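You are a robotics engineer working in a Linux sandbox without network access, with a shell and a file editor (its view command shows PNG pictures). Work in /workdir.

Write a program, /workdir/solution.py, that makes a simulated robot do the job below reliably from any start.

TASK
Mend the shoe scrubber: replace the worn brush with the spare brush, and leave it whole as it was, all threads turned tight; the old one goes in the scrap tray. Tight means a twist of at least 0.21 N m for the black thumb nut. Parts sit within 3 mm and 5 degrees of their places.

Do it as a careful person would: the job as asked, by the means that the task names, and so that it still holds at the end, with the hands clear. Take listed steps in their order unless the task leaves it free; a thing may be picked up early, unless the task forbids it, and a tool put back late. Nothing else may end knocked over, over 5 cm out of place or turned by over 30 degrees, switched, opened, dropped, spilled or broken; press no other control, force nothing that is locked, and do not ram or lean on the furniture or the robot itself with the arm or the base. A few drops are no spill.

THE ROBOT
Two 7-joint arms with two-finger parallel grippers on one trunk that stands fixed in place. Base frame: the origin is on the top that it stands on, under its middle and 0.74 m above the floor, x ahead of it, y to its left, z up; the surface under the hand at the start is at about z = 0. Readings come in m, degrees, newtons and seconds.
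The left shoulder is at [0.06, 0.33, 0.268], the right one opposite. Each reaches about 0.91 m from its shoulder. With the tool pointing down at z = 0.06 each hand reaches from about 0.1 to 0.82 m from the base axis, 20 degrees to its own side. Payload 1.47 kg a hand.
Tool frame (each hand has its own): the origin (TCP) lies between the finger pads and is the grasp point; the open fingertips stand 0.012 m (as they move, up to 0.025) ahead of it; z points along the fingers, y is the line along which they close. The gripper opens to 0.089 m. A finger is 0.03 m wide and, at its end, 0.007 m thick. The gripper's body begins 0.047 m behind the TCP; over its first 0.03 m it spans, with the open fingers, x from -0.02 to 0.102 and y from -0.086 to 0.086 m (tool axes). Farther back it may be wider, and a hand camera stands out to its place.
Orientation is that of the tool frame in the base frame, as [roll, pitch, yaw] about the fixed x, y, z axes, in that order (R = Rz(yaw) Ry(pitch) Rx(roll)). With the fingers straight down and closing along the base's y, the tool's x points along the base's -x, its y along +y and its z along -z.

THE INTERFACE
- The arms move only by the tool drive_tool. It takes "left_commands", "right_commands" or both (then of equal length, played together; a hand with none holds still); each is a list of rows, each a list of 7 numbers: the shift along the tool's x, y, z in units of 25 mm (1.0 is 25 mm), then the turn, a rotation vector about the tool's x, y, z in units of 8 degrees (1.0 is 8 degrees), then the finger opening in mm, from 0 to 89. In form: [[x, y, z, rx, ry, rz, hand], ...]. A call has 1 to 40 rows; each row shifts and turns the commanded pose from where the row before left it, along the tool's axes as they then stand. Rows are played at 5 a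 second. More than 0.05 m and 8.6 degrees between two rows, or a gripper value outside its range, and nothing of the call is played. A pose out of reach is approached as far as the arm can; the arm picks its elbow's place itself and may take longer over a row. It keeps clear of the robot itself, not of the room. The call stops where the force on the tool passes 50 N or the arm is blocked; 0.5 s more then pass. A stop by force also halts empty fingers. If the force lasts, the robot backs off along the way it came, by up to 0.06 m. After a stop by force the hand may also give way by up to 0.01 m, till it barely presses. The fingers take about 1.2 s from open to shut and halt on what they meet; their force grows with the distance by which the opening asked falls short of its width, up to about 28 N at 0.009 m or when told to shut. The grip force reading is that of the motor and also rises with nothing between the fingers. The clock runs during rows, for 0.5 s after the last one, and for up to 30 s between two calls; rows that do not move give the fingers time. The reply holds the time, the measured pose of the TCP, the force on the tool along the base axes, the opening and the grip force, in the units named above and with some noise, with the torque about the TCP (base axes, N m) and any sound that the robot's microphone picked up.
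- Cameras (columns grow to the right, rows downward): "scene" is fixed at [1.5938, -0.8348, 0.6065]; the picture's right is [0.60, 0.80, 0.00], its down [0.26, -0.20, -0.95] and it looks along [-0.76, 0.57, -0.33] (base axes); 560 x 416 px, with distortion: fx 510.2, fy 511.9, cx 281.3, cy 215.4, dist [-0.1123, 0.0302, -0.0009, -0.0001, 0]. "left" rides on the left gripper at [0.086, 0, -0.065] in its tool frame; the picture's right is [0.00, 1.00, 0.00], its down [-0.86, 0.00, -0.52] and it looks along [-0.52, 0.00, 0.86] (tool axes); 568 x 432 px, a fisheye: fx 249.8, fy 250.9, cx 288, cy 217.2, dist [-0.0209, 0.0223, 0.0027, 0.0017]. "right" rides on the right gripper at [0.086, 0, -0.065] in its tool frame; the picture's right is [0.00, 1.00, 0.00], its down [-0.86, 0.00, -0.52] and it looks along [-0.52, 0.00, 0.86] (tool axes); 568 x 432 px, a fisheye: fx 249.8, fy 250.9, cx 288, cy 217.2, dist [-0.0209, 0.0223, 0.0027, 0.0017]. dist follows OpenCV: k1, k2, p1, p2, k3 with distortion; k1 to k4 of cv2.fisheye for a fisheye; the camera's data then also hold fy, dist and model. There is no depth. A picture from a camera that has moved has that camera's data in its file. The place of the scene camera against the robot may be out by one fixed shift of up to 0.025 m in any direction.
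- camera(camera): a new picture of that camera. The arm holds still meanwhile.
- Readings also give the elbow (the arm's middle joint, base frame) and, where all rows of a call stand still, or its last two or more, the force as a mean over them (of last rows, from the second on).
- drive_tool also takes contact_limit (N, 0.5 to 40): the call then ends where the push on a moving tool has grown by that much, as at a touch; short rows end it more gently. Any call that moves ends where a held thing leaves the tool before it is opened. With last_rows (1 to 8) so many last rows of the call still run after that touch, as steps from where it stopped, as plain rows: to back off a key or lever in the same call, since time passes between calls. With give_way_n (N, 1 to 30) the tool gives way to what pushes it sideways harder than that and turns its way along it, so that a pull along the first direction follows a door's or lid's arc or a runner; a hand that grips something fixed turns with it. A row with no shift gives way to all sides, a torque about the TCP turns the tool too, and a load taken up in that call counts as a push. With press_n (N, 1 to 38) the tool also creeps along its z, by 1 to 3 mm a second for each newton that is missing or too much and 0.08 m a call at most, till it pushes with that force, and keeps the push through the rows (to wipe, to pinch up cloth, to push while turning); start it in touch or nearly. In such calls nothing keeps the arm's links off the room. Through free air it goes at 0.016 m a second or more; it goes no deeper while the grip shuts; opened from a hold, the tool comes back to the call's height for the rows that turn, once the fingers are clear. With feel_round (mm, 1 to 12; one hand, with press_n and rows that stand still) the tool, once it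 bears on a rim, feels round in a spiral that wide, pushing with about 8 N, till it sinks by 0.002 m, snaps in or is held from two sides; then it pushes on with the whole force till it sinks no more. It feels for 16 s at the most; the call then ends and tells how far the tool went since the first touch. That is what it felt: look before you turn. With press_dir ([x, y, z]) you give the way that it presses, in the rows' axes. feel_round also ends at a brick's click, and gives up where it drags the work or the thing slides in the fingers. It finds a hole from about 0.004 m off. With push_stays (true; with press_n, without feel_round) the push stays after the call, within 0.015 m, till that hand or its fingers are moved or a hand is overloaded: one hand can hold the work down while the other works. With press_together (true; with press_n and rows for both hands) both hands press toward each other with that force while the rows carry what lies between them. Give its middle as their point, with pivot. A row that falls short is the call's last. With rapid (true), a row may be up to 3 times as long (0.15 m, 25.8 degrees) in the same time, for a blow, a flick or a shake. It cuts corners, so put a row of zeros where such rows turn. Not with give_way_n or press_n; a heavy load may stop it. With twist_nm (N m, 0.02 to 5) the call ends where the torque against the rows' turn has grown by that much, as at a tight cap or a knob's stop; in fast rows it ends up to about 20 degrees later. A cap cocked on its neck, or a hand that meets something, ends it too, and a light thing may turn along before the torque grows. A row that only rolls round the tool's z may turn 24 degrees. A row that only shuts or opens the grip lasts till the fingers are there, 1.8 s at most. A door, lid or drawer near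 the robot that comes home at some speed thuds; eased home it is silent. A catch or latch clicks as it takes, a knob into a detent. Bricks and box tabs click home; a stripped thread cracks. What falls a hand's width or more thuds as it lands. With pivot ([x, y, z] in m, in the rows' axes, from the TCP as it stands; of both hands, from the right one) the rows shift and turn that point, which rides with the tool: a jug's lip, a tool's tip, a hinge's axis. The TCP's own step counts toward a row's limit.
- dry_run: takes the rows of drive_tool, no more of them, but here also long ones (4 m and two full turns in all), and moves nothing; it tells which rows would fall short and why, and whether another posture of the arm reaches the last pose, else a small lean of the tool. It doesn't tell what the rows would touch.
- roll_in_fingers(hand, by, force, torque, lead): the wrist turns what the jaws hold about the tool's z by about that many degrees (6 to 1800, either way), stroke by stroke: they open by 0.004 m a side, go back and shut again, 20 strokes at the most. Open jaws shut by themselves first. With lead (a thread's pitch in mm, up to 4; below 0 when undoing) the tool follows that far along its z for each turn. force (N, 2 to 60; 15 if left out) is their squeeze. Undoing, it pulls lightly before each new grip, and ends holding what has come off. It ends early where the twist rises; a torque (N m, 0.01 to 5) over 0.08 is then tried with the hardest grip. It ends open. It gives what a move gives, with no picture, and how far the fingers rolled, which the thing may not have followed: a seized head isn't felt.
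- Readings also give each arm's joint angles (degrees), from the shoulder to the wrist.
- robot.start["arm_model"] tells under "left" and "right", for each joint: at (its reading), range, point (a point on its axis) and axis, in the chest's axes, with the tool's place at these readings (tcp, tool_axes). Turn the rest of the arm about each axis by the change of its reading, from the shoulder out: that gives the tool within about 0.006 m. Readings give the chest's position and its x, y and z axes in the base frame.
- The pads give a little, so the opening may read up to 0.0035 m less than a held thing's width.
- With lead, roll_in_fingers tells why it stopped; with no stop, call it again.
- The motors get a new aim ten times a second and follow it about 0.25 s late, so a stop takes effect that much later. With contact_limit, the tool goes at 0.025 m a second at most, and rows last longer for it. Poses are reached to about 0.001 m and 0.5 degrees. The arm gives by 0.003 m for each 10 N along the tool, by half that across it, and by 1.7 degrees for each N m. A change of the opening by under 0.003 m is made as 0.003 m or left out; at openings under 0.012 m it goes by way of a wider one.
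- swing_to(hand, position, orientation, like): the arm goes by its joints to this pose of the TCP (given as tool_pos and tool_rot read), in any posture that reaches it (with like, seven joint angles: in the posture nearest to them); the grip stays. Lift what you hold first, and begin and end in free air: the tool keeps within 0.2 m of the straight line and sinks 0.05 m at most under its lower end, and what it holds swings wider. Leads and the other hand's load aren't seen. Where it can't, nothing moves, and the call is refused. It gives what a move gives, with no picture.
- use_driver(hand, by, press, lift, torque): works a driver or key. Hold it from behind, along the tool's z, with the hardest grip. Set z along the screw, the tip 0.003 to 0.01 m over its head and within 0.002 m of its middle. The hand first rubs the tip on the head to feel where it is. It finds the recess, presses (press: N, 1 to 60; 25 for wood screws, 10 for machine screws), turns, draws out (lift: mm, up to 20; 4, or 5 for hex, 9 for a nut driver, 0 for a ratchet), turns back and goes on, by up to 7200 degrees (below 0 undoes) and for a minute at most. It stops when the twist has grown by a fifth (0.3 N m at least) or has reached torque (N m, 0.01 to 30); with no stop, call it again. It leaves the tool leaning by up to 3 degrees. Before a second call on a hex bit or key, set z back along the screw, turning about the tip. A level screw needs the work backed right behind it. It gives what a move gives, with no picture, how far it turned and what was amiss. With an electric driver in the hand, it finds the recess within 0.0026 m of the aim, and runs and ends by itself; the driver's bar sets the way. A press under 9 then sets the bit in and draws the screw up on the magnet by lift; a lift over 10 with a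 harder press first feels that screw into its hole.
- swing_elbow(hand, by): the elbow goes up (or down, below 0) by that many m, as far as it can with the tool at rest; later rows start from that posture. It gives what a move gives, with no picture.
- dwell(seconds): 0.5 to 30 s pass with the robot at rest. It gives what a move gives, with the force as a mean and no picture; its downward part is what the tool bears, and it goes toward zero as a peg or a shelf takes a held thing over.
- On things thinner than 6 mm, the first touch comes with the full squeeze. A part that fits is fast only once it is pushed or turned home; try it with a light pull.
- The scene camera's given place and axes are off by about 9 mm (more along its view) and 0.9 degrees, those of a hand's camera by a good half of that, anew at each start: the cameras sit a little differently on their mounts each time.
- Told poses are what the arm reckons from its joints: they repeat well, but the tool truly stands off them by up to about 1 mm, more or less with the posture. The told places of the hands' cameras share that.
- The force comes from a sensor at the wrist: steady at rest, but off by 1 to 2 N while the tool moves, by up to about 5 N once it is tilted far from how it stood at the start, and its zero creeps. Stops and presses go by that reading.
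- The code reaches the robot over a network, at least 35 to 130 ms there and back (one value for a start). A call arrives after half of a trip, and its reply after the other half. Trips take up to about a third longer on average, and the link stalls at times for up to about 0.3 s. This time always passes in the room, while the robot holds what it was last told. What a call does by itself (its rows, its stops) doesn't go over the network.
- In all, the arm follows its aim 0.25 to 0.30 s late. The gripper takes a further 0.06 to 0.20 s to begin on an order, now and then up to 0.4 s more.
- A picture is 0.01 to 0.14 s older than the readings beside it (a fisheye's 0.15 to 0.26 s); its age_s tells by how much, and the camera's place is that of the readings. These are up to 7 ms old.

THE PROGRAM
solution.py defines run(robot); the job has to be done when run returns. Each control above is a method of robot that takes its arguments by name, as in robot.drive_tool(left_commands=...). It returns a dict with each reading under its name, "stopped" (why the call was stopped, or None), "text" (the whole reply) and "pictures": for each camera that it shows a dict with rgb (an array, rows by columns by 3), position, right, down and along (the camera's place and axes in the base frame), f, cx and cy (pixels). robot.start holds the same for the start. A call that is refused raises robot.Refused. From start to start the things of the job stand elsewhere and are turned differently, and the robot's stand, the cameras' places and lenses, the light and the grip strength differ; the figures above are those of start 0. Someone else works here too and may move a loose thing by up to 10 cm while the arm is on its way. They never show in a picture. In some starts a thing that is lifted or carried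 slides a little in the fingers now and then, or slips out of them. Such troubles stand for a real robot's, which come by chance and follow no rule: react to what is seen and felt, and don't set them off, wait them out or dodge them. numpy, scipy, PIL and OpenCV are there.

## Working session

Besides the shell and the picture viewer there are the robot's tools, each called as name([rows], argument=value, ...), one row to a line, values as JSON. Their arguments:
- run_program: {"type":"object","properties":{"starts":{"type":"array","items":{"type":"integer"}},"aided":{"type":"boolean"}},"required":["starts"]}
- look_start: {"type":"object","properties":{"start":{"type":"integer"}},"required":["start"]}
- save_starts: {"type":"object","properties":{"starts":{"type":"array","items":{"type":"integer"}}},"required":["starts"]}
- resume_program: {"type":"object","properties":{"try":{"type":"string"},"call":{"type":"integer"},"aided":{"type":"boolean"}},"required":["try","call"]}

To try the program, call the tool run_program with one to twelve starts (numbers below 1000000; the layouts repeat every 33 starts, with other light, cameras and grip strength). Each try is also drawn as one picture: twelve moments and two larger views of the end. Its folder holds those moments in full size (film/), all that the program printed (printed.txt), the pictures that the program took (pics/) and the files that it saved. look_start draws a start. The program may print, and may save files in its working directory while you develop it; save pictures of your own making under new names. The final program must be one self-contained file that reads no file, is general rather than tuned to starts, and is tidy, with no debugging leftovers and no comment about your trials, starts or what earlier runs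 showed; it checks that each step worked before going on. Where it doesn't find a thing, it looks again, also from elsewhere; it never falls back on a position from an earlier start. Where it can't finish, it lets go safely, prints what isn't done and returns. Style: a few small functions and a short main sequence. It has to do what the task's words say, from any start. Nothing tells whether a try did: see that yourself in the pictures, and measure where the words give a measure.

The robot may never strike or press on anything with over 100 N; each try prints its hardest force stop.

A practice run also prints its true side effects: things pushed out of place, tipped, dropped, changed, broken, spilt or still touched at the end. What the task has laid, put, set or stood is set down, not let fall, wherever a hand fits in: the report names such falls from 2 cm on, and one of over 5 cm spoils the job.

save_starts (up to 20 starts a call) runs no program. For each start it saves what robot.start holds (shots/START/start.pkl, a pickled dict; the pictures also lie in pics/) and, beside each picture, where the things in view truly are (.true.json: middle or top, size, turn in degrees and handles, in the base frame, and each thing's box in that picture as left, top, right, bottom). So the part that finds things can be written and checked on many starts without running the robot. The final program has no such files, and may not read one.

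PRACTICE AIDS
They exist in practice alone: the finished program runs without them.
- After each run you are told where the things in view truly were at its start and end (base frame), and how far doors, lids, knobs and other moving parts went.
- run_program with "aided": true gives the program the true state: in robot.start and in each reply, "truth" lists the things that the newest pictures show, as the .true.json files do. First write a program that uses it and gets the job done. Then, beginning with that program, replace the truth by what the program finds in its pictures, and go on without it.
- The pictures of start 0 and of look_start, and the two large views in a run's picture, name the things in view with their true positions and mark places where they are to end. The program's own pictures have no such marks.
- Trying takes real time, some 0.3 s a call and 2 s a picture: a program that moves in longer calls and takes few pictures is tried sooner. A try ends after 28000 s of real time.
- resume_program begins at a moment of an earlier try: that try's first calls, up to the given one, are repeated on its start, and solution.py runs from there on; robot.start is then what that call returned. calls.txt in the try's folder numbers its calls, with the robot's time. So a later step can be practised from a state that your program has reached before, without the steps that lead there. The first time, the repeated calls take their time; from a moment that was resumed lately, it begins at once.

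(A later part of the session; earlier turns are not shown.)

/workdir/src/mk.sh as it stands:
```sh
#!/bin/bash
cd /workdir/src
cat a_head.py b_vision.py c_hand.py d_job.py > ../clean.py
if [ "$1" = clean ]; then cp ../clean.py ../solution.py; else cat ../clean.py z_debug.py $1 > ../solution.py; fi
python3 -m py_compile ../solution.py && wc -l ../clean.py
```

```bash
cd /workdir; cat src/c_hand.py src/z_debug.py; cat src/p9.py; cat mk.sh
```

```text
# ---------------------------------------------------------------- moving

class Hand:
    """One arm with its gripper, its camera and what it holds."""

    def __init__(self, robot, name, side):
        self.robot, self.name, self.side = robot, name, side
        self.readings = robot.start
        self.shoulder = np.array([0.06, 0.33 * side, 0.268])
        self.home = downward(0.145, 0.65 * side, HIGH, 180 + 75 * side)
        self.mount = np.eye(4)
        self.white = table_white(robot.start['pictures'][name])
        self.opening = self.width
        self.load = self.held = None    # the part in the fingers, and its pose in the tool's frame

    def reading(self, name):
        return self.readings[f'{self.name}_{name}']

    @property
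    def pose(self):
        return frame(*self.reading('tool_pos'), *self.reading('tool_rot')[::-1])

    @property
    def width(self):
        return self.reading('gripper_width')

    def bearing(self, pose):
        x, y = pose[:2, 3] - self.shoulder[:2]
        return np.degrees(np.arctan2(y, x))

    def wind(self, pose):
        """How far the wrist is turned from the middle of its range at this pose."""
        return wrap(heading(pose) - self.bearing(pose) - 180)

    def wound(self, point, wind, lean=0.0):
        return downward(*point, self.bearing(frame(*point)) + 180 + wind, lean)

    def strain(self, pose):
        """How awkward a pose is for the arm, with the way down to it; infinite if out of reach."""
        outward = pose[:3, 3] - self.shoulder
        radius = norm(outward[:2])
        crank = np.cross(np.cross(pose[:3, 2], outward * [1, 1, 0]), pose[:3, 2])
        wrist = outward - 0.25 * pose[:3, 2] - 0.076 * crank / norm(crank)
        stretch = max(norm(wrist), norm(wrist + [0, 0, max(HOVER - pose[2, 3], 0)]))
        if stretch > 0.628 or radius < 0.17 or abs(self.wind(pose)) > 160:
            return np.inf
        return ((radius - 0.42) / 0.2) ** 2 + (self.wind(pose) / 120) ** 2 + 20 * (1 + pose[2, 2])

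    def look(self):
        return View(self, self.robot.camera(camera=self.name)['pictures'][self.name])

    def drive(self, steps, **limits):
        """Play steps given in the tool's axes. Tells whether they were cut short; notices a load that is lost."""
        rows = [[*map(float, np.r_[step[:3] / 0.025, np.degrees(step[3:]) / 8]), 1000 * self.opening] for step in steps]
        for first in range(0, len(rows), 40):
            self.readings = self.robot.drive_tool(**{f'{self.name}_commands': rows[first:first + 40]}, **limits)
            if self.readings['stopped']:
                break
        if self.load and self.width < self.load.width - 0.007:
            part, self.load = self.load, None
            part.pose, part.level = frame(*(self.pose @ self.held)[:2, 3], 0, heading(self.pose @ self.held)), False
            raise Mishap(f'the {part.name} slipped out of the fingers')
        return bool(self.readings['stopped'])

    def follow(self, poses, **limits):
        steps = [change(a, b) for a, b in zip([self.pose, *poses], poses)]
        return self.drive(steps + [STILL], **limits)

    def move(self, goal, speed=0.1, **limits):
        """Go straight to a pose near by."""
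        start, whole = self.pose, change(self.pose, goal)
        count = int(max(norm(whole[:3]) / (speed / 5), np.degrees(norm(whole[3:])) / 8)) + 1
        return self.follow([start @ nudge(whole * (k + 1) / count) for k in range(count)], **limits)

    def creep(self, goal, force=6, speed=0.025):
        """Go slowly to a pose near by. Tells whether something was touched on the way."""
        return self.move(goal, speed, contact_limit=force)

    def path(self, goal):
        """Poses on the way to a far goal that keep off the shoulder and turn the wrist within its range."""
        start = self.pose
        joint = self.side * self.reading('joint angles')[6]
        spin = self.wind(goal) - joint - wrap(self.wind(start) - joint) + wrap(self.bearing(goal) - self.bearing(start))
        tilt = change(frame(yaw=spin) @ start, goal) * [0, 0, 0, 1, 1, 1]
        ends = np.array([start[:3, 3], goal[:3, 3]]) - self.shoulder
        nearest = min(0.26, *norm(ends[:, :2], axis=1))
        step, turn = (0.035, 8) if self.load else (0.06, 20)
        count = int(max(norm(ends[1] - ends[0]) / step, (abs(spin) + np.degrees(norm(tilt))) / turn)) + 1
        poses = []
        for share in np.arange(1, count + 1) / count:
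            point = ends[0] + share * (ends[1] - ends[0])
            point[:2] *= max(1, nearest / norm(point[:2]))
            poses.append(frame(yaw=spin * share) @ start @ nudge(tilt * share))
            poses[-1][:3, 3] = point + self.shoulder
        return poses

    def rise(self, height=HOVER):
        if self.pose[2, 3] < height - 0.005:
            self.move(at_height(self.pose, height), 0.12)

    def grip(self, opening):
        self.opening = opening
        self.drive([STILL])

    def let_go(self):
        """Open the fingers round a load that rests on something, and draw the hand up."""
        part, self.load = self.load, None
        part.pose = self.pose @ self.held
        self.grip(part.width + 0.014)
        self.rise()

    def twist(self, angle, row=ROLL, **limits):
        """Turn a nut anticlockwise by an angle, following its thread. Tells whether a limit ended the turn."""
        count = int(abs(angle) / row) + 1
        step = -np.array([0, 0, LEAD * angle / 360, 0, 0, np.radians(angle)]) / count
        return self.drive([STILL] + [step] * count + [STILL] * 2, rapid=row > 8, **limits)



# ======== debug wrapper
import sys, pickle, time, traceback
_run=run; _L=None; _shots=[]; _B=[None]; _truth=[[]]
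def _show(T): return '(%.1f %.1f %.1f|%.1f %.1f %.1f)'%(*(T[:3,3]*1000),*Rotation.from_matrix(T[:3,:3]).as_euler('xyz',degrees=True))
def _log(*a): print(*a,file=_L); _L.flush()
def _tr(name):
    key={'thumb nut':'black thumb nut','side brush':'green side brush','scrubber':'shoe scrubber base','scrap tray':'scrap'}.get(name,name)
    return [(t['centre'],t['yaw'],t.get('tilt')) for t in _truth[0] if t['name']==key]
class _R:
    def __init__(s,r): s.r=r; s.start=r.start; s.Refused=r.Refused; s.n=0; s.t=0
    def camera(s,camera):
        o=s.r.camera(camera=camera); s.n+=1
        if o.get('truth'): _truth[0]=o['truth']
        h=[h for h in _B[0].hands if h.name==camera][0]
        _shots.append(dict(tag=sys._getframe(2).f_code.co_name,cam=camera,pic=o['pictures'][camera],state={k:v for k,v in {**h.readings,**o}.items() if k!='pictures'},mount=h.mount.copy(),load=h.load and h.load.name,held=h.held))
        _log('  #%d t%.0f look %d %s'%(s.n,s.t,len(_shots)-1,_shots[-1]['tag'])); return o
    def drive_tool(s,**k):
        o=s.r.drive_tool(**k); s.n+=1; s.t=o['clock']; h='left' if 'left_commands' in k else 'right'
        f=sys._getframe(2); names=[]
        while f and len(names)<3:
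            if f.f_code.co_name not in('follow','move','w','travel'): names.append(f.f_code.co_name)
            f=f.f_back
        note=' | '.join(l for l in o['text'].split('\n') if l and not l.startswith(('left_','right_','chest','clock')) and 'joints allow' not in l)
        _log('  #%d t%.0f %s %s n%d'%(s.n,s.t,h[0],'<'.join(names),len(k[h+'_commands'])),np.round(np.array(o[h+'_tool_pos'])*1000,1).tolist(),o[h+'_tool_rot'],'F',o[h+'_wrist_force'],'Tz',o[h+'_torque'][2],'w',o[h+'_gripper_width'],'q',[round(x) for x in o[h+'_joint angles']],note[:330])
        return o
def _wrap(owner,name,after=None):
    fn=owner[name] if isinstance(owner,dict) else getattr(owner,name)
    def w(*a,**k):
        if after is None: _log('>>',name,[getattr(x,'name','') for x in a[1:3]])
        try: r=fn(*a,**k)
        except Trouble as e:
            if not getattr(e,'seen',0): _log('!!',name,repr(e)); e.seen=1
            raise
        if after: after(r,*a,**k)
        return r
    if isinstance(owner,dict): owner[name]=w
    else: setattr(owner,name,w)
def run(robot):
    global _L
    _L=open('log.txt','w'); G=globals()
    for n in ('take','park','set_down','scrap','put_on','take_off','unscrew','screw_on','slide_home','withdraw'): _wrap(G,n)
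    _wrap(Bench,'__init__',lambda r,b,*a:_B.__setitem__(0,b))
    _wrap(Bench,'survey',lambda r,b:_log('survey',[(t.name,_show(t.pose)) for t in b.things()]))
    _wrap(Bench,'calibrate',lambda r,b,h:_log('mount',h.name,_show(h.mount)))
    _wrap(G,'fit',lambda r,v,s,g,p,*a,**k:_log('   fit',sys._getframe(2).f_code.co_name,len(v),_show(g),'->',_show(r[0]),'share %.2f'%r[1]))
    _wrap(G,'search',lambda r,*a,**k:_log('   search',[(round(float(s),2),int(p[0,3]*1000),int(p[1,3]*1000),int(heading(p))) for s,p in r[:4]]))
    _wrap(G,'check_load',lambda r,h,v:_log('   held',_show(h.held),_tr(h.load.name)))
    _wrap(Bench,'sight',lambda r,b,v,t,rad:_log('   sight',t.name,r,_tr(t.name)))
    try: _run(_R(robot))
    except Exception: _log(traceback.format_exc()); print(traceback.format_exc()[-600:])
    finally:
        pickle.dump(_shots,open('shots.pkl','wb')); pickle.dump(getattr(_B[0],'bare',None),open('bare.pkl','wb'))

def _run(robot):
    b=Bench(robot); b.survey()
    for h in b.hands:
        for P in ((0.196,0.225),(0.215,0.225)):
            b.travel(h,h.wound([*P,HOVER],-141 if h.side<0 else 0))
            h.opening=0.042
            _log('==',h.name,P,b.room([h.pose]))
            h.creep(at_height(h.pose,0.135))
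            for w in ((-141,-94,-47,0,47,94,141) if h.side<0 else (47,94,141,0,-47,-94,-141,0)):
                g=h.wound([*P,0.135],w)
                h.follow(h.path(g),rapid=True); _log('   wind',w,'err',np.round(change(h.pose,g)*1000,1),'room %.3f'%b.room([g],but=[b.scrubber]))
            robot.r.camera(camera='scene')
            h.rise()cat: mk.sh: No such file or directory
```

```bash
cd /workdir; cat src/d_job.py
```

```text
# ---------------------------------------------------------------- the bench

TABLE = frame(0.5, 0.1)
LOOKOUTS = [((0.36, 0.36), (0.36, -0.22)), ((0.3, 0.1), (0.55, -0.2)), ((0.35, 0.6), (0.3, -0.4))]


class Bench:
    """What is where on the table, and how the hands get about over it."""

    def __init__(self, robot):
        self.hands = [Hand(robot, 'left', 1), Hand(robot, 'right', -1)]
        self.nuts = [make_nut(yaw) for yaw in (0, 180)]
        self.side_brushes = [make_side_brush(yaw) for yaw in (0, 180)]
        self.worn, self.spare = make_sole_brush('worn brush', 'brown'), make_sole_brush('spare brush', 'yellow')
        self.spare.level = False
        self.scrubber = Thing('scrubber', BASE)
        self.scrubber.parts = [*self.nuts, *self.side_brushes, self.worn]
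        self.tray, self.leaflet = Thing('scrap tray', TRAY), Thing('leaflet', LEAFLET, (0,))
        self.stand = Thing('robot', STAND)
        self.stand.pose = np.eye(4)
        self.grid = floor_grid(TABLE[:2, 3], 0.6, 0.01)
        self.bare = None    # the cells of the grid where the table top is seen

    def things(self, but=()):
        """All that stands on the table by itself."""
        skipped = [*but, *self.scrubber.parts, *(hand.load for hand in self.hands)]
        return [thing for thing in (self.stand, self.leaflet, self.scrubber, self.tray, self.worn, self.spare,
                                    *self.nuts, *self.side_brushes) if thing.pose is not None and thing not in skipped]

    def holder(self, part):
        return self.scrubber if part in self.scrubber.parts else part

    def pose_of(self, part):
        return self.scrubber.pose @ part.seat if part in self.scrubber.parts else part.pose

    def host(self, part):
        return self.tray if part is self.worn else self.scrubber

    def places(self, part):
        """The poses at which a part may end."""
        if part is self.worn:
            return [self.tray.pose @ frame(x, y, 0.004, turn)
                    for x in (0, -0.018, 0.018) for y in (0, -0.016, 0.016) for turn in part.turns]
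        return [self.scrubber.pose @ part.seat @ frame(yaw=turn) for turn in part.turns]

    def hand_with(self, part):
        return next((hand for hand in self.hands if hand.load is part), None)

    def room(self, poses, balls=HAND_BALLS, but=()):
        """The least gap between the hand, at any of the poses, and the things round it."""
        middles = np.array([moved(pose, balls[:, :3]) for pose in poses])
        return min((distance(moved(inv(thing.pose), middles), thing.solids) - balls[:, 3]).min()
                   for thing in self.things(but))

    def effort(self, hand, pose, but=()):
        """How awkward and how cramped a pose is; infinite if the hand cannot come down to it."""
        strain = hand.strain(pose)
        if strain == np.inf:
            return strain
        room = self.room([pose, at_height(pose, max(HOVER, pose[2, 3]))], but=but)
        return strain + (max(0.03 - room, 0) / 0.012) ** 2 if room > 0 else np.inf

    def travel(self, hand, goal):
        """Fly to a pose in free air, no higher than needed, with the other hand out of the way."""
        for other in self.hands:
            if other is not hand and apart(other.pose, other.home) > 0.02:
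                self.fly(other, other.home)
        self.fly(hand, goal)

    def fly(self, hand, goal):
        hand.rise()
        balls = HAND_BALLS
        for solid in hand.load.solids if hand.load else ():
            corners = moved(hand.held, lattice(solid.low, solid.high, (2, 2, 2)))
            balls = np.r_[balls, np.c_[corners, np.zeros(8)]]
        for height in (0, 0.27, HIGH):
            if self.room([at_height(pose, max(pose[2, 3], height)) for pose in hand.path(goal)], balls) > 0.025:
                break
        hand.rise(height)
        hand.follow(hand.path(at_height(goal, max(goal[2, 3], height))), rapid=not hand.load)
        if height > goal[2, 3]:
            hand.move(goal)
        if norm(change(hand.pose, goal)[:3]) > 0.02:
            raise Mishap(f'the {hand.name} hand did not get where it was sent')

    def look_round(self, hand, place, height, lean=0.0):
        """Three views from over a place, each facing another way."""
        views = []
        for wind in np.array([1, 0, -1]) * np.copysign(110, hand.wind(hand.pose)):
            poses = [hand.wound([*place[:2, 3], z], wind, lean) for z in np.arange(height, HIGH + 0.05, 0.04)]
            self.travel(hand, next((pose for pose in poses if self.room([pose]) > 0.02), poses[-1]))
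            views.append(hand.look())
        return views

    def candidates(self, views, thing, near, radius):
        """Likely poses of a thing, leaving out those where another is known to stand."""
        others = [other for other in self.things(but=[thing, self.tray]) if other.level or other is self.spare]
        found = search(views, colour_marks(thing.solids), thing.turns, near, radius)
        return [(score, pose) for score, pose in found if all(
            distance((inv(other.pose) @ pose)[:2, 3], other.solids) > 0.005 for other in others)]

    def survey(self):
        """Find the scrubber, the spare, the tray, the leaflet and the bare table, from more places if need be."""
        views = []
        for hand in self.hands:
            hand.rise(HIGH)
        for lookouts in LOOKOUTS:
            for hand, place in zip(self.hands, lookouts):
                views += self.look_round(hand, frame(*place), HIGH + 0.03, lean=-15)
                found = search(views[-3:], leaflet_marks(), self.leaflet.turns, TABLE, 0.6, 0.008)
                if self.leaflet.pose is None and found and found[0][0] > 0.68:
                    self.leaflet.pose = found[0][1]
            for thing, least in ((self.scrubber, 0.25), (self.tray, 0.4), (self.spare, 0.4)):
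                found = self.candidates(views, thing, TABLE, 0.6)
                thing.pose = found[0][1] if found and found[0][0] > least else None
            missing = [thing.name for thing in (self.scrubber, self.tray, self.spare) if thing.pose is None]
            if not missing and self.leaflet.pose is not None:
                break
        if missing:
            raise Trouble(f'the {" and the ".join(missing)} cannot be found')
        self.bare = (colour_map(views, 'pale', self.grid)[0] > 0.6) & (self.grid[..., 0] > 0.08)

    def calibrate(self, hand):
        """Learn how the camera sits on the hand from three views of the scrubber."""
        if hand.strain(hand.wound(self.scrubber.pose[:3, 3], 0)) < 1.3:
            views = self.look_round(hand, self.scrubber.pose, HOVER)
            found = self.candidates(views, self.scrubber, self.scrubber.pose, 0.13)
            if found:
                self.scrubber.pose = found[0][1]
            pose, share = fit(views, self.scrubber.solids, self.scrubber.pose, FLAT, calibrate=True)
            if share < 0.5:
                hand.mount = np.eye(4)
                raise Mishap('the views of the scrubber do not agree')
            self.scrubber.pose = pose

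    def sight(self, views, thing, radius):
        """Find a thing afresh in the views. Tells whether it is there."""
        for _, guess in self.candidates(views, thing, thing.pose, radius)[:3]:
            if thing.level:
                fits = [fit(views, thing.solids, guess, FLAT if len(thing.turns) <= 2 else ROUND)]
            else:
                fits = [fit(views, thing.solids, guess @ frame(z=0.008, pitch=pitch), ASKEW) for pitch in (0, -10, 10)]
            pose, share = max(fits, key=lambda result: result[1])
            if share > 0.4:
                thing.pose = pose
                return True
        return False

    def locate(self, hand, thing):
        """Measure where a thing is from over it; if it is gone, look for it from higher up."""
        if self.sight([hand.look()] if thing.level else self.look_round(hand, thing.pose, HOVER), thing, 0.12):
            return
        found = self.candidates(self.look_round(hand, thing.pose, HIGH), thing, thing.pose, 0.3)
        if found:
            thing.pose = found[0][1]
        raise Mishap(f'the {thing.name} is not to be seen where it was')

    def confirm(self, view, thing):
        """Refine a thing's pose from close by."""
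        pose, share = fit([view], thing.solids, thing.pose, FLAT if len(thing.turns) <= 2 else ROUND, FINE)
        if share < 0.3:
            raise Mishap(f'the {thing.name} has been moved')
        thing.pose = pose

    def parking_places(self, hand):
        """Poses on clear table for the hand's load, with room for the fingers, the nearest and roomiest first."""
        clear = self.bare.copy()
        for thing in self.things():
            clear &= distance(moved(inv(thing.pose), self.grid)[..., :2], thing.solids) > 0
        room = ndimage.distance_transform_edt(np.pad(clear, 1))[1:-1, 1:-1] * 0.01
        jaws = moved(inv(hand.held), np.array([[0, side * (hand.load.width / 2 + 0.02), 0] for side in (1, -1)]))
        footprint = np.concatenate([jaws, *(lattice(s.low, s.high, (4, 4, 1)) for s in hand.load.solids[:3])])
        reach = norm(self.grid[..., :2] - hand.shoulder[:2], axis=-1)
        way = norm(self.grid[..., :2] - hand.pose[:2, 3], axis=-1)
        places = []
        for yaw in range(0, 360, 15):
            shifts = np.round(moved(frame(yaw=yaw), footprint)[:, :2] / 0.01).astype(int)
            least = np.min([np.roll(room, -shift, (0, 1)) for shift in np.unique(shifts, axis=0)], axis=0)
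            cost = way / 0.1 + (0.05 - least).clip(0) / 0.01 + ((reach - 0.42) / 0.2) ** 2
            cost[(least < 0.02) | (reach < 0.24) | (reach > 0.64)] = np.inf
            for i, j in np.argwhere((cost == ndimage.minimum_filter(cost, 5)) & (cost < np.inf)):
                pose = frame(*self.grid[i, j], yaw)
                places.append((cost[i, j] + self.effort(hand, pose @ inv(hand.held)), pose))
        return [pose for cost, pose in sorted(places, key=lambda place: place[0]) if cost < np.inf]

    def best_place(self, hand, part, grasp):
        """The effort of putting a part into the handiest of its places with this grasp, and that place's number."""
        return min((self.effort(hand, place @ grasp, but=[part, self.host(part)]) + 0.02 * number, number)
                   for number, place in enumerate(self.places(part)))

    def best_grasp(self, part, pose):
        """The hand and grasp that take a part at a pose most easily, and whether they also reach its place."""
        options = []
        for hand in self.hands:
            for grasp in part.grasps:
                taking = self.effort(hand, pose @ grasp, but=[self.holder(part)])
                if taking < np.inf:
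                    leaving = self.best_place(hand, part, grasp)[0]
                    options.append((taking + min(leaving, 99), hand, grasp, leaving < np.inf))
        return min(options, key=lambda option: option[0])[1:] if options else (None, None, False)


# ---------------------------------------------------------------- the steps of the job

def check_load(hand, view):
    """Measure how the load sits in the fingers."""
    pose, share = fit([view], hand.load.solids, view.tool @ hand.held, SLIDE, in_hand=True)
    if share > 0.3:
        hand.held = inv(view.tool) @ pose


def take(bench, part):
    """Grip a part in a way that suits its place, free it and lift it. Returns the hand that has it."""
    holder = bench.holder(part)
    hand, grasp, _ = bench.best_grasp(part, bench.pose_of(part))
    if hand is None:
        raise Trouble(f'no hand can get at the {part.name}')
    hand.opening = part.width + 0.019
    planned = bench.pose_of(part) @ grasp
    bench.travel(hand, at_height(planned, HOVER))
    bench.locate(hand, holder)
    goal = bench.pose_of(part) @ grasp
    if apart(goal, planned) > 0.04 or bench.effort(hand, goal, but=[holder]) == np.inf:
        raise Mishap(f'the {part.name} has been moved')
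    bench.travel(hand, at_height(goal, HOVER))
    if hand.creep(raised(goal, 0.045)):
        raise Mishap(f'something is in the way over the {part.name}')
    bench.confirm(hand.look(), holder)
    goal = bench.pose_of(part) @ grasp
    hand.move(raised(goal, 0.045))
    if hand.creep(goal, 5):
        if hand.pose[2, 3] > goal[2, 3] + 0.008:
            raise Mishap(f'the fingers do not get round the {part.name}')
        hand.move(raised(hand.pose, 0.002))
    hand.grip(part.width - 0.012)
    if abs(hand.width - part.width) > 0.004:
        hand.grip(part.width + 0.019)
        raise Mishap(f'the fingers missed the {part.name}')
    held = frame(z=hand.pose[2, 3] - goal[2, 3]) @ inv(grasp)
    if part.threaded and holder is not part:
        unscrew(bench, hand, part)
    if hand.creep(raised(hand.pose, 0.02 if holder is part else max(STUD_TOP - part.seat[2, 3], 0.02)), 12):
        hand.creep(goal)
        hand.grip(part.width + 0.019)
        raise Mishap(f'the {part.name} does not come away')
    hand.load, hand.held = part, held
    if holder is not part:
        bench.scrubber.parts.remove(part)
    hand.rise()
    return hand


def set_down(bench, hand, pose):
    """Lower the load till it stands at a pose, and let go of it."""
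    part = hand.load
    bench.travel(hand, at_height(pose @ inv(hand.held), HOVER))
    check_load(hand, hand.look())
    goal = pose @ inv(hand.held)
    hand.move(at_height(goal, HOVER))
    touched = hand.creep(raised(goal, 0.008), 5) or hand.creep(raised(goal, -0.008), 4, speed=0.008)
    if not touched or abs(hand.pose[2, 3] - goal[2, 3]) > 0.007:
        bench.bare &= norm(bench.grid - pose[:3, 3], axis=-1) > 0.05
        raise Mishap(f'the {part.name} found no footing')
    hand.let_go()
    part.pose, part.level = pose, True


def park(bench, hand):
    """Stand the load on clear table, where it can be taken again and brought to its place."""
    part = hand.load
    for pose in bench.parking_places(hand)[:60]:
        if bench.best_grasp(part, pose)[2]:
            set_down(bench, hand, pose)
            return bench.locate(hand, part)
    raise Trouble(f'there is no room to put the {part.name} down')


def bring(bench, part):
    """Carry a part to over its place, changing the grip on the way if need be. Returns the hand and the place's number."""
    for _ in range(TRIES):
        hand = bench.hand_with(part) or take(bench, part)
        effort, choice = bench.best_place(hand, part, inv(hand.held))
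        if effort == np.inf:
            park(bench, hand)
            continue
        bench.travel(hand, at_height(bench.places(part)[choice] @ inv(hand.held), HOVER))
        bench.locate(hand, bench.host(part))
        goal = bench.places(part)[choice] @ inv(hand.held)
        if apart(goal, hand.pose) < 0.02 and abs(wrap(heading(goal) - heading(hand.pose))) < 10:
            return hand, choice
    raise Trouble(f'the {part.name} cannot be brought to its place')


def stroke_range(bench, hand):
    """The wrist's turns between which the hand can swing round a nut without meeting anything."""
    ends = []
    for way in (-1, 1):
        wind = np.clip(hand.wind(hand.pose), -141, 141)
        while abs(wind) < 141 or wind * way < 0:
            further = np.clip(wind + 12 * way, -141, 141)
            if bench.room([hand.wound(hand.pose[:3, 3], further)], but=[bench.scrubber]) < 0.012:
                break
            wind = further
        ends.append(wind)
    return ends


def regrip(hand, nut, axis, wind):
    """Open the fingers, swing the wrist back and be ready to shut them on the nut again."""
    hand.grip(nut.width + 0.011)
    hand.follow(hand.path(hand.wound([*axis, nut.seat[2, 3] + 0.028], wind)), rapid=True)
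    hand.opening = nut.width - 0.012


def unscrew(bench, hand, nut):
    """Undo a gripped nut, stroke by stroke, till a light pull lifts it off its stud."""
    axis = bench.pose_of(nut)[:2, 3]
    first, last = stroke_range(bench, hand)
    for _ in range(int(12 * 360 / (last - first + 20))):
        angle = max(last - hand.wind(hand.pose), 0)
        hand.twist(angle)
        nut.seat[2, 3] = min(nut.seat[2, 3] + LEAD * angle / 360, THREAD_TOP)
        if nut.seat[2, 3] == THREAD_TOP and not hand.creep(raised(hand.pose, 0.008), 4, speed=0.005):
            return
        regrip(hand, nut, axis, first)
    raise Trouble('a thumb nut does not come off')


def tighten(hand, room):
    """Turn a gripped nut on in small steps, by `room` degrees at most. Tells whether it bears the full twist."""
    slack, twists = hand.reading('torque')[2], []
    for _ in range(int(room / 4)):
        hand.twist(-4, row=8)
        twists.append(hand.reading('torque')[2] - slack)
        if len(twists) >= 3 and np.mean(twists[-3:]) >= TIGHT:
            return True
        if len(twists) >= 12 and np.mean(twists[-8:]) < 0.05:
            break
    return False


def screw_on(bench, hand, nut):
    """Run a nut down its stud, slowly towards the end, and tighten it."""
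    axis = bench.pose_of(nut)[:2, 3]
    last, first = stroke_range(bench, hand)
    for _ in range(int(12 * 360 / (first - last + 20))):
        start = hand.wind(hand.pose)
        met = hand.twist(min(last - start, 0), row=ROLL if nut.seat[2, 3] > NUT_SEAT + 1.2 * LEAD else 8, twist_nm=0.1)
        nut.seat[2, 3] = max(nut.seat[2, 3] + LEAD * (hand.wind(hand.pose) - start) / 360, NUT_SEAT)
        regrip(hand, nut, axis, first)
        if met and tighten(hand, first - last):
            nut.seat[2, 3] = NUT_SEAT
            hand.grip(nut.width + 0.014)
            return hand.rise()
    raise Trouble('a thumb nut does not get tight')


def line_up(bench, hand, choice, height):
    """Hold the load true over its seat, judged by one picture of both. Returns the tool's pose when it is home."""
    for _ in range(3):
        goal = bench.places(hand.load)[choice] @ inv(hand.held)
        if hand.creep(raised(goal, height)):
            raise Mishap(f'something is in the way of the {hand.load.name}')
        view = hand.look()
        check_load(hand, view)
        bench.confirm(view, bench.scrubber)
        goal = bench.places(hand.load)[choice] @ inv(hand.held)
        if apart(goal, hand.pose) < 0.0007 and norm(change(hand.pose, goal)[3:]) < 0.012:
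            break
    return goal


def slide_home(hand, goal):
    """Lower the load on to its pins or stud, feeling for the hole if it lands beside it."""
    for feel in (True, False):
        if not hand.creep(raised(goal, 0.004), 7, speed=0.015):
            hand.creep(raised(goal, -0.004), 7, speed=0.006)
        if hand.pose[2, 3] < goal[2, 3] + 0.0025:
            return
        if feel:
            hand.drive([STILL] * 2, press_n=8, feel_round=4)
            goal = at_height(hand.pose, goal[2, 3])
    raise Mishap(f'the {hand.load.name} does not go home')


def take_off(bench, part):
    park(bench, bench.hand_with(part) or take(bench, part))


def scrap(bench, part):
    hand, choice = bring(bench, part)
    set_down(bench, hand, bench.places(part)[choice])
    bench.locate(hand, part)
    if not in_tray(bench, part):
        raise Mishap(f'the {part.name} is not in the scrap tray')


def in_tray(bench, part):
    ends = moved(inv(bench.tray.pose) @ part.pose, np.array([[-0.08, 0, 0], [0.08, 0, 0]]))
    return distance(ends, TRAY).max() < 0.004


def put_on(bench, part):
    hand, choice = bring(bench, part)
    check_load(hand, hand.look())
    entry = 0.035 if part is bench.spare else STUD_TOP + 0.008 - part.seat[2, 3]
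    slide_home(hand, line_up(bench, hand, choice, entry))
    bench.scrubber.parts.append(part)
    if part.threaded:
        hand.load = None
        screw_on(bench, hand, part)
    else:
        hand.let_go()


def persist(step, bench, subject):
    """Do a step of the job, beginning it anew from what is then to be seen whenever it goes wrong."""
    for tries_left in reversed(range(TRIES)):
        try:
            return step(bench, subject)
        except Mishap as mishap:
            if not tries_left:
                raise
            print(f'Trying again: {mishap}.')


def withdraw(bench):
    """Put down whatever is still held, and take the hands away."""
    for hand in bench.hands:
        try:
            if hand.load:
                hand.rise()
                set_down(bench, hand, (bench.parking_places(hand) or [at_height(hand.pose @ hand.held, 0)])[0])
        except Trouble:
            if hand.load:
                hand.let_go()
        hand.grip(0.08)
        hand.rise(HIGH)


def run(robot):
    bench = Bench(robot)
    steps = [*((take_off, part, f'taking off a {part.name}') for part in bench.nuts + bench.side_brushes),
             (scrap, bench.worn, 'putting the worn brush in the scrap tray'),
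             (put_on, bench.spare, 'fitting the spare brush'),
             *((put_on, part, f'putting back a {part.name}') for part in bench.side_brushes + bench.nuts)]
    try:
        bench.survey()
        for hand in reversed(bench.hands):
            persist(Bench.calibrate, bench, hand)
        while steps:
            persist(steps[0][0], bench, steps[0][1])
            steps.pop(0)
        print('The scrubber is mended.')
    except (Trouble, robot.Refused) as trouble:
        print(f'Stopped: {trouble}. Not done: {", ".join(step[2] for step in steps)}.')
    withdraw(bench)
```

```bash
cd /workdir; ls; ls src runs/012_start0 runs/012_start0/pics; cat mk.sh; grep -v "^  #" runs/012_start0/log.txt | cut -c1-260; grep "#" runs/012_start0/log.txt | cut -c1-150 | head -40
```

```text
__pycache__
all_true.txt
clean.py
crop.py
dev
mk1.py
mk2.py
mont.py
pics
runs
shots
solution.py
src
start0
v
runs/012_start0:
bare.pkl
calls.txt
film
film.png
log.txt
pics
printed.txt
shots.pkl
solution.py

runs/012_start0/pics:
000_left.json
000_left.png
000_right.json
000_right.png
000_scene.json
000_scene.png
005_left.json
005_left.png
007_left.json
007_left.png
010_left.json
010_left.png
014_right.json
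014_right.png
016_right.json
016_right.png
018_right.json
018_right.png
022_left.json
022_left.png
025_left.json
025_left.png
027_left.json
027_left.png
031_right.json
031_right.png
034_right.json
034_right.png
036_right.json
036_right.png
052_scene.json
052_scene.png
067_scene.json
067_scene.png
082_scene.json
082_scene.png
098_scene.json
098_scene.png

src:
a_head.py
b_vision.py
c_hand.py
d_job.py
mk.sh
p9.py
z_debug.py
   search [(0.48, 564, 75, 36), (0.41, 996, 179, -180), (0.39, 1099, 404, -68), (0.39, 356, -84, 4)]
   search [(0.55, 395, 211, 24), (0.55, 588, 259, 4), (0.48, 523, 83, 172), (0.47, 307, 171, 28)]
   search [(0.49, 594, -170, 38), (0.21, 624, -145, 34)]
   search [(0.69, 840, 79, 2), (0.36, 900, 25, -89)]
   search [(0.63, 240, 99, 29), (0.61, 555, -105, 38), (0.56, 645, -220, 38), (0.44, 605, -70, 29)]
   search [(0.87, 580, 259, 0), (0.52, 564, 187, 119), (0.51, 492, 275, 0), (0.5, 812, 211, -76)]
   search [(0.88, 596, 251, 0), (0.6, 500, 235, 0), (0.57, 580, 531, -4), (0.53, 411, 219, 19)]
   search [(0.58, 594, -165, 38), (0.15, 559, -120, 38)]
   search [(0.78, 840, 74, -2)]
   search [(0.67, 240, 99, 34), (0.51, 640, -230, 38), (0.48, 540, -120, 42), (0.47, 575, -90, 34)]
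survey [('robot', '(0.0 0.0 0.0|0.0 0.0 0.0)'), ('leaflet', '(580.0 260.0 0.0|0.0 0.0 0.0)'), ('scrubber', '(595.0 -165.0 0.0|0.0 0.0 38.0)'), ('scrap tray', '(840.0 75.0 0.0|0.0 0.0 -2.0)'), ('spare brush', '(240.0 100.0 0.0|0.0 0.0 34.0)')]
== left (0.196, 0.225) 0.057861635657303366
   wind 47 err [-0.4 -0.3  0.1 -0.  -3.5  3. ] room 0.052
   wind 94 err [ 0.1 -0.3  0.3 -0.  -0.  -2.3] room 0.034
   wind 141 err [ 0.1  0.6 -0.8 -3.5  1.7 -0.5] room 0.031
   wind 0 err [-0.2  0.2  0.3 -1.7 -0.  -0.5] room 0.052
   wind -47 err [-0.5 -0.5  0.2 -3.5  0.   1.2] room 0.052
   wind -94 err [ 0.7 -0.2  0.  -0.  -3.5  1.2] room 0.034
   wind -141 err [ 0.1 -0.5 -0.3 -1.7 -1.7 -0.5] room 0.031
   wind 0 err [ 0.  -0.3 -0.3 -3.5  1.8  4.7] room 0.052
== left (0.215, 0.225) 0.0728535992934922
   wind 47 err [-0.3 -0.6  0.6 -3.5 -8.7 -1.5] room 0.044
   wind 94 err [-0.2  0.7  0.1  0.   5.2  3.7] room 0.049
   wind 141 err [-0.1  0.1 -0.3  3.5 -1.7  0.2] room 0.044
   wind 0 err [-0.4  0.1 -0.5  5.2  3.5 -1.5] room 0.067
   wind -47 err [-0.1  0.2  0.6 -1.7  0.   2. ] room 0.067
   wind -94 err [-0.1 -0.1  0.2 -1.7  1.7 -5. ] room 0.049
   wind -141 err [-0.5  0.2 -0.7  1.7 -5.2  3.7] room 0.044
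   wind 0 err [ 0.2  0.1  0.4 -0.  -1.7  3.7] room 0.067
== right (0.196, 0.225) 0.05459035245714002
   wind -141 err [ 0.5 -0.1  0.3  1.7 -0.   4.7] room 0.052
   wind -94 err [-0.3 -0.4 -0.1  1.7 -1.7 -4. ] room 0.052
   wind -47 err [ 0.1 -0.  -0.  -5.2  1.7 -0.6] room 0.041
   wind 0 err [ 0.  -0.4  0.1  3.5 -0.   1.2] room 0.041
   wind 47 err [-0.4  0.1  0.4  3.5  1.7  2.9] room 0.008
   wind 94 err [-5.00e-01  1.00e-01  3.00e-01  2.80e+00  2.90e+00 -6.76e+02] room 0.017
   wind 141 err [-5.0000e-01  1.0000e-01  3.0000e-01  1.5000e+00  4.0000e+00 -1.4893e+03] room 0.037
== right (0.215, 0.225) 0.0725076824162301
   wind -141 err [-0.4  0.   1.  -1.7  0.   3.6] room 0.067
   wind -94 err [-0.3  0.5  0.1 -1.7 -1.7 -1.7] room 0.058
   wind -47 err [ 0.4  0.  -0.5  3.5  0.  -1.7] room 0.052
   wind 0 err [ 0.2  0.7  0.1 -0.   1.7 -1.7] room 0.054
   wind 47 err [-0.4 -0.  -0.1 -1.7 -3.5  0.1] room 0.027
   wind 94 err [ 0.000e+00 -0.000e+00 -1.000e-01 -1.300e+00 -3.700e+00 -2.513e+02] room 0.025
   wind 141 err [-1.000e-01  0.000e+00 -1.000e-01  3.000e-01 -4.100e+00 -1.075e+03] room 0.055
  #1 t2 r rise<survey<_run n7 [665.3, -329.5, 360.8] [180.0, 0.1, -180.0] F [0.1, -0.1, -0.1] Tz 0.0 w 0.0888 q [24, 38, -50, 51, 29, 101, 168] 
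  #2 t5 r fly<look_round<survey n12 [145.1, -650.6, 359.7] [-180.0, 0.2, -74.9] F [0.0, -0.4, -0.1] Tz -0.01 w 0.0888 q [28, -73, -43, 115, -50, 121, 
  #3 t7 l fly<look_round<survey n6 [360.1, 360.1, 389.8] [179.9, 14.9, -104.4] F [0.0, -0.1, 0.0] Tz -0.01 w 0.0888 q [13, -36, -4, 124, -17, 91, -96]
  #4 t7 look 0 look_round
  #5 t9 l fly<look_round<survey n7 [360.1, 359.9, 389.9] [-179.9, 14.7, 6.0] F [0.1, 0.0, -0.4] Tz 0.0 w 0.0888 q [-11, -20, 4, 108, 1, 106, -1] 
  #6 t9 look 1 look_round
  #7 t11 l fly<look_round<survey n7 [360.4, 359.8, 389.8] [-179.6, 15.0, 115.7] F [0.3, 0.3, -0.7] Tz -0.03 w 0.0888 q [-34, -36, 10, 123, 21, 93, 91]
  #8 t11 look 2 look_round
  #9 t14 l fly<look_round<survey n8 [144.7, 650.4, 359.8] [-179.9, -0.1, 74.9] F [0.2, 0.1, -0.2] Tz -0.01 w 0.0888 q [-34, -34, -29, 121, -16, 89, 16
  #10 t17 r fly<look_round<survey n12 [360.3, -220.0, 388.9] [-179.7, 15.2, 130.4] F [-0.3, -0.2, 0.2] Tz 0.03 w 0.0888 q [119, -61, -39, 116, -51, 12
  #11 t17 look 3 look_round
  #12 t19 r fly<look_round<survey n7 [359.8, -220.3, 389.8] [-180.0, 14.9, 19.8] F [0.1, 0.0, -0.2] Tz 0.0 w 0.0888 q [96, -35, -52, 104, -20, 112, 28
  #13 t19 look 4 look_round
  #14 t21 r fly<look_round<survey n7 [359.9, -219.8, 390.3] [180.0, 15.1, -89.8] F [0.5, 0.1, -0.5] Tz 0.02 w 0.0888 q [56, -41, -30, 122, -6, 86, 121
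  #15 t21 look 5 look_round
  #16 t25 r fly<look_round<survey n10 [145.0, -650.2, 359.4] [-179.8, 0.0, -74.8] F [0.0, 0.2, 0.2] Tz 0.0 w 0.0888 q [36, -80, -40, 114, -54, 128, 62
  #17 t29 l fly<look_round<survey n14 [301.4, 100.9, 391.3] [-179.8, 15.3, -153.8] F [0.0, 0.1, 0.1] Tz -0.02 w 0.0888 q [45, -31, 7, 120, -11, 86, -1
  #18 t29 look 6 look_round
  #19 t32 l fly<look_round<survey n7 [298.7, 98.5, 390.4] [179.9, 15.2, -43.7] F [0.1, 0.1, 0.0] Tz 0.0 w 0.0888 q [23, -14, 17, 102, 3, 106, -4] 
  #20 t32 look 7 look_round
  #21 t34 l fly<look_round<survey n7 [299.9, 100.0, 389.6] [-179.9, 14.9, 66.3] F [-0.1, -0.1, -0.1] Tz -0.01 w 0.0888 q [4, -33, 19, 119, 25, 93, 88]
  #22 t34 look 8 look_round
  #23 t38 l fly<look_round<survey n11 [145.5, 650.7, 358.3] [179.8, 0.0, 74.8] F [0.2, 0.0, -0.1] Tz -0.02 w 0.0888 q [-14, -42, -40, 120, -25, 94, 27
  #24 t40 r fly<look_round<survey n12 [551.9, -199.5, 388.9] [-179.7, 15.1, 124.9] F [-0.3, 0.1, 0.1] Tz 0.01 w 0.0888 q [144, -58, -64, 82, -73, 123,
  #25 t40 look 9 look_round
  #26 t43 r fly<look_round<survey n7 [550.1, -201.7, 389.7] [-180.0, 14.9, 14.8] F [0.2, 0.4, -0.6] Tz 0.02 w 0.0888 q [159, -51, -86, 50, -52, 130, 2
  #27 t43 look 10 look_round
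  #28 t45 r fly<look_round<survey n7 [550.0, -199.7, 389.7] [179.7, 15.0, -95.2] F [0.5, -0.1, -0.3] Tz 0.03 w 0.0888 q [120, -44, -76, 87, -32, 92, 1
  #29 t45 look 11 look_round
  #30 t50 r fly<_run<run n12 [144.6, -648.9, 357.6] [-179.7, 0.2, -75.2] F [0.0, 0.2, -0.2] Tz 0.0 w 0.0888 q [54, -93, -29, 112, -60, 146, 76] 
  #31 t52 l fly<_run<run n9 [197.0, 224.9, 190.4] [-179.9, 0.1, -37.7] F [0.3, 0.2, 0.0] Tz -0.01 w 0.0888 q [36, -69, 1, 169, 1, 80, -2] 
  #32 t55 l creep<_run<run n13 [197.3, 225.2, 135.6] [179.9, 0.1, -37.6] F [0.2, -0.1, 0.0] Tz 0.0 w 0.0415 q [36, -68, 2, 178, 2, 70, -2] 
  #33 t57 l _run<run<<module> n4 [196.4, 224.8, 135.1] [-180.0, -0.2, 9.5] F [0.2, 0.1, -0.2] Tz -0.01 w 0.0415 q [26, -69, 14, 178, 13, 71, 36] 
  #34 t58 l _run<run<<module> n4 [196.2, 224.8, 135.3] [-180.0, 0.0, 56.2] F [0.3, 0.0, 0.2] Tz -0.01 w 0.0415 q [17, -72, 24, 177, 24, 75, 74] 
  #35 t60 l _run<run<<module> n4 [195.4, 224.8, 134.2] [-179.8, 0.1, 103.3] F [0.4, -0.1, 0.0] Tz -0.01 w 0.0415 q [7, -77, 34, 176, 34, 80, 112] 
  #36 t62 l _run<run<<module> n9 [196.3, 225.0, 135.3] [-179.9, 0.0, -37.7] F [0.2, -0.1, -0.1] Tz -0.01 w 0.0415 q [36, -68, 2, 178, 2, 70, -2] 
  #37 t63 l _run<run<<module> n4 [195.5, 224.5, 135.2] [-179.8, 0.0, -84.6] F [0.2, -0.2, 0.0] Tz -0.01 w 0.0415 q [46, -69, -10, 178, -10, 71, -39] 
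  #38 t65 l _run<run<<module> n4 [196.3, 225.7, 135.0] [180.0, -0.2, -131.6] F [0.2, -0.1, -0.2] Tz -0.02 w 0.0415 q [55, -71, -21, 177, -20, 73, -78]
  #39 t66 l _run<run<<module> n4 [196.1, 225.5, 134.7] [-179.9, -0.1, -178.7] F [0.1, -0.1, -0.1] Tz 0.0 w 0.0415 q [65, -75, -31, 176, -30, 78, -115]
  #40 t69 l _run<run<<module> n9 [195.8, 224.8, 134.7] [-179.8, 0.1, -37.4] F [0.2, -0.1, 0.1] Tz -0.01 w 0.0415 q [36, -68, 2, 178, 2, 70, -1] cat: mk.sh: No such file or directory
```

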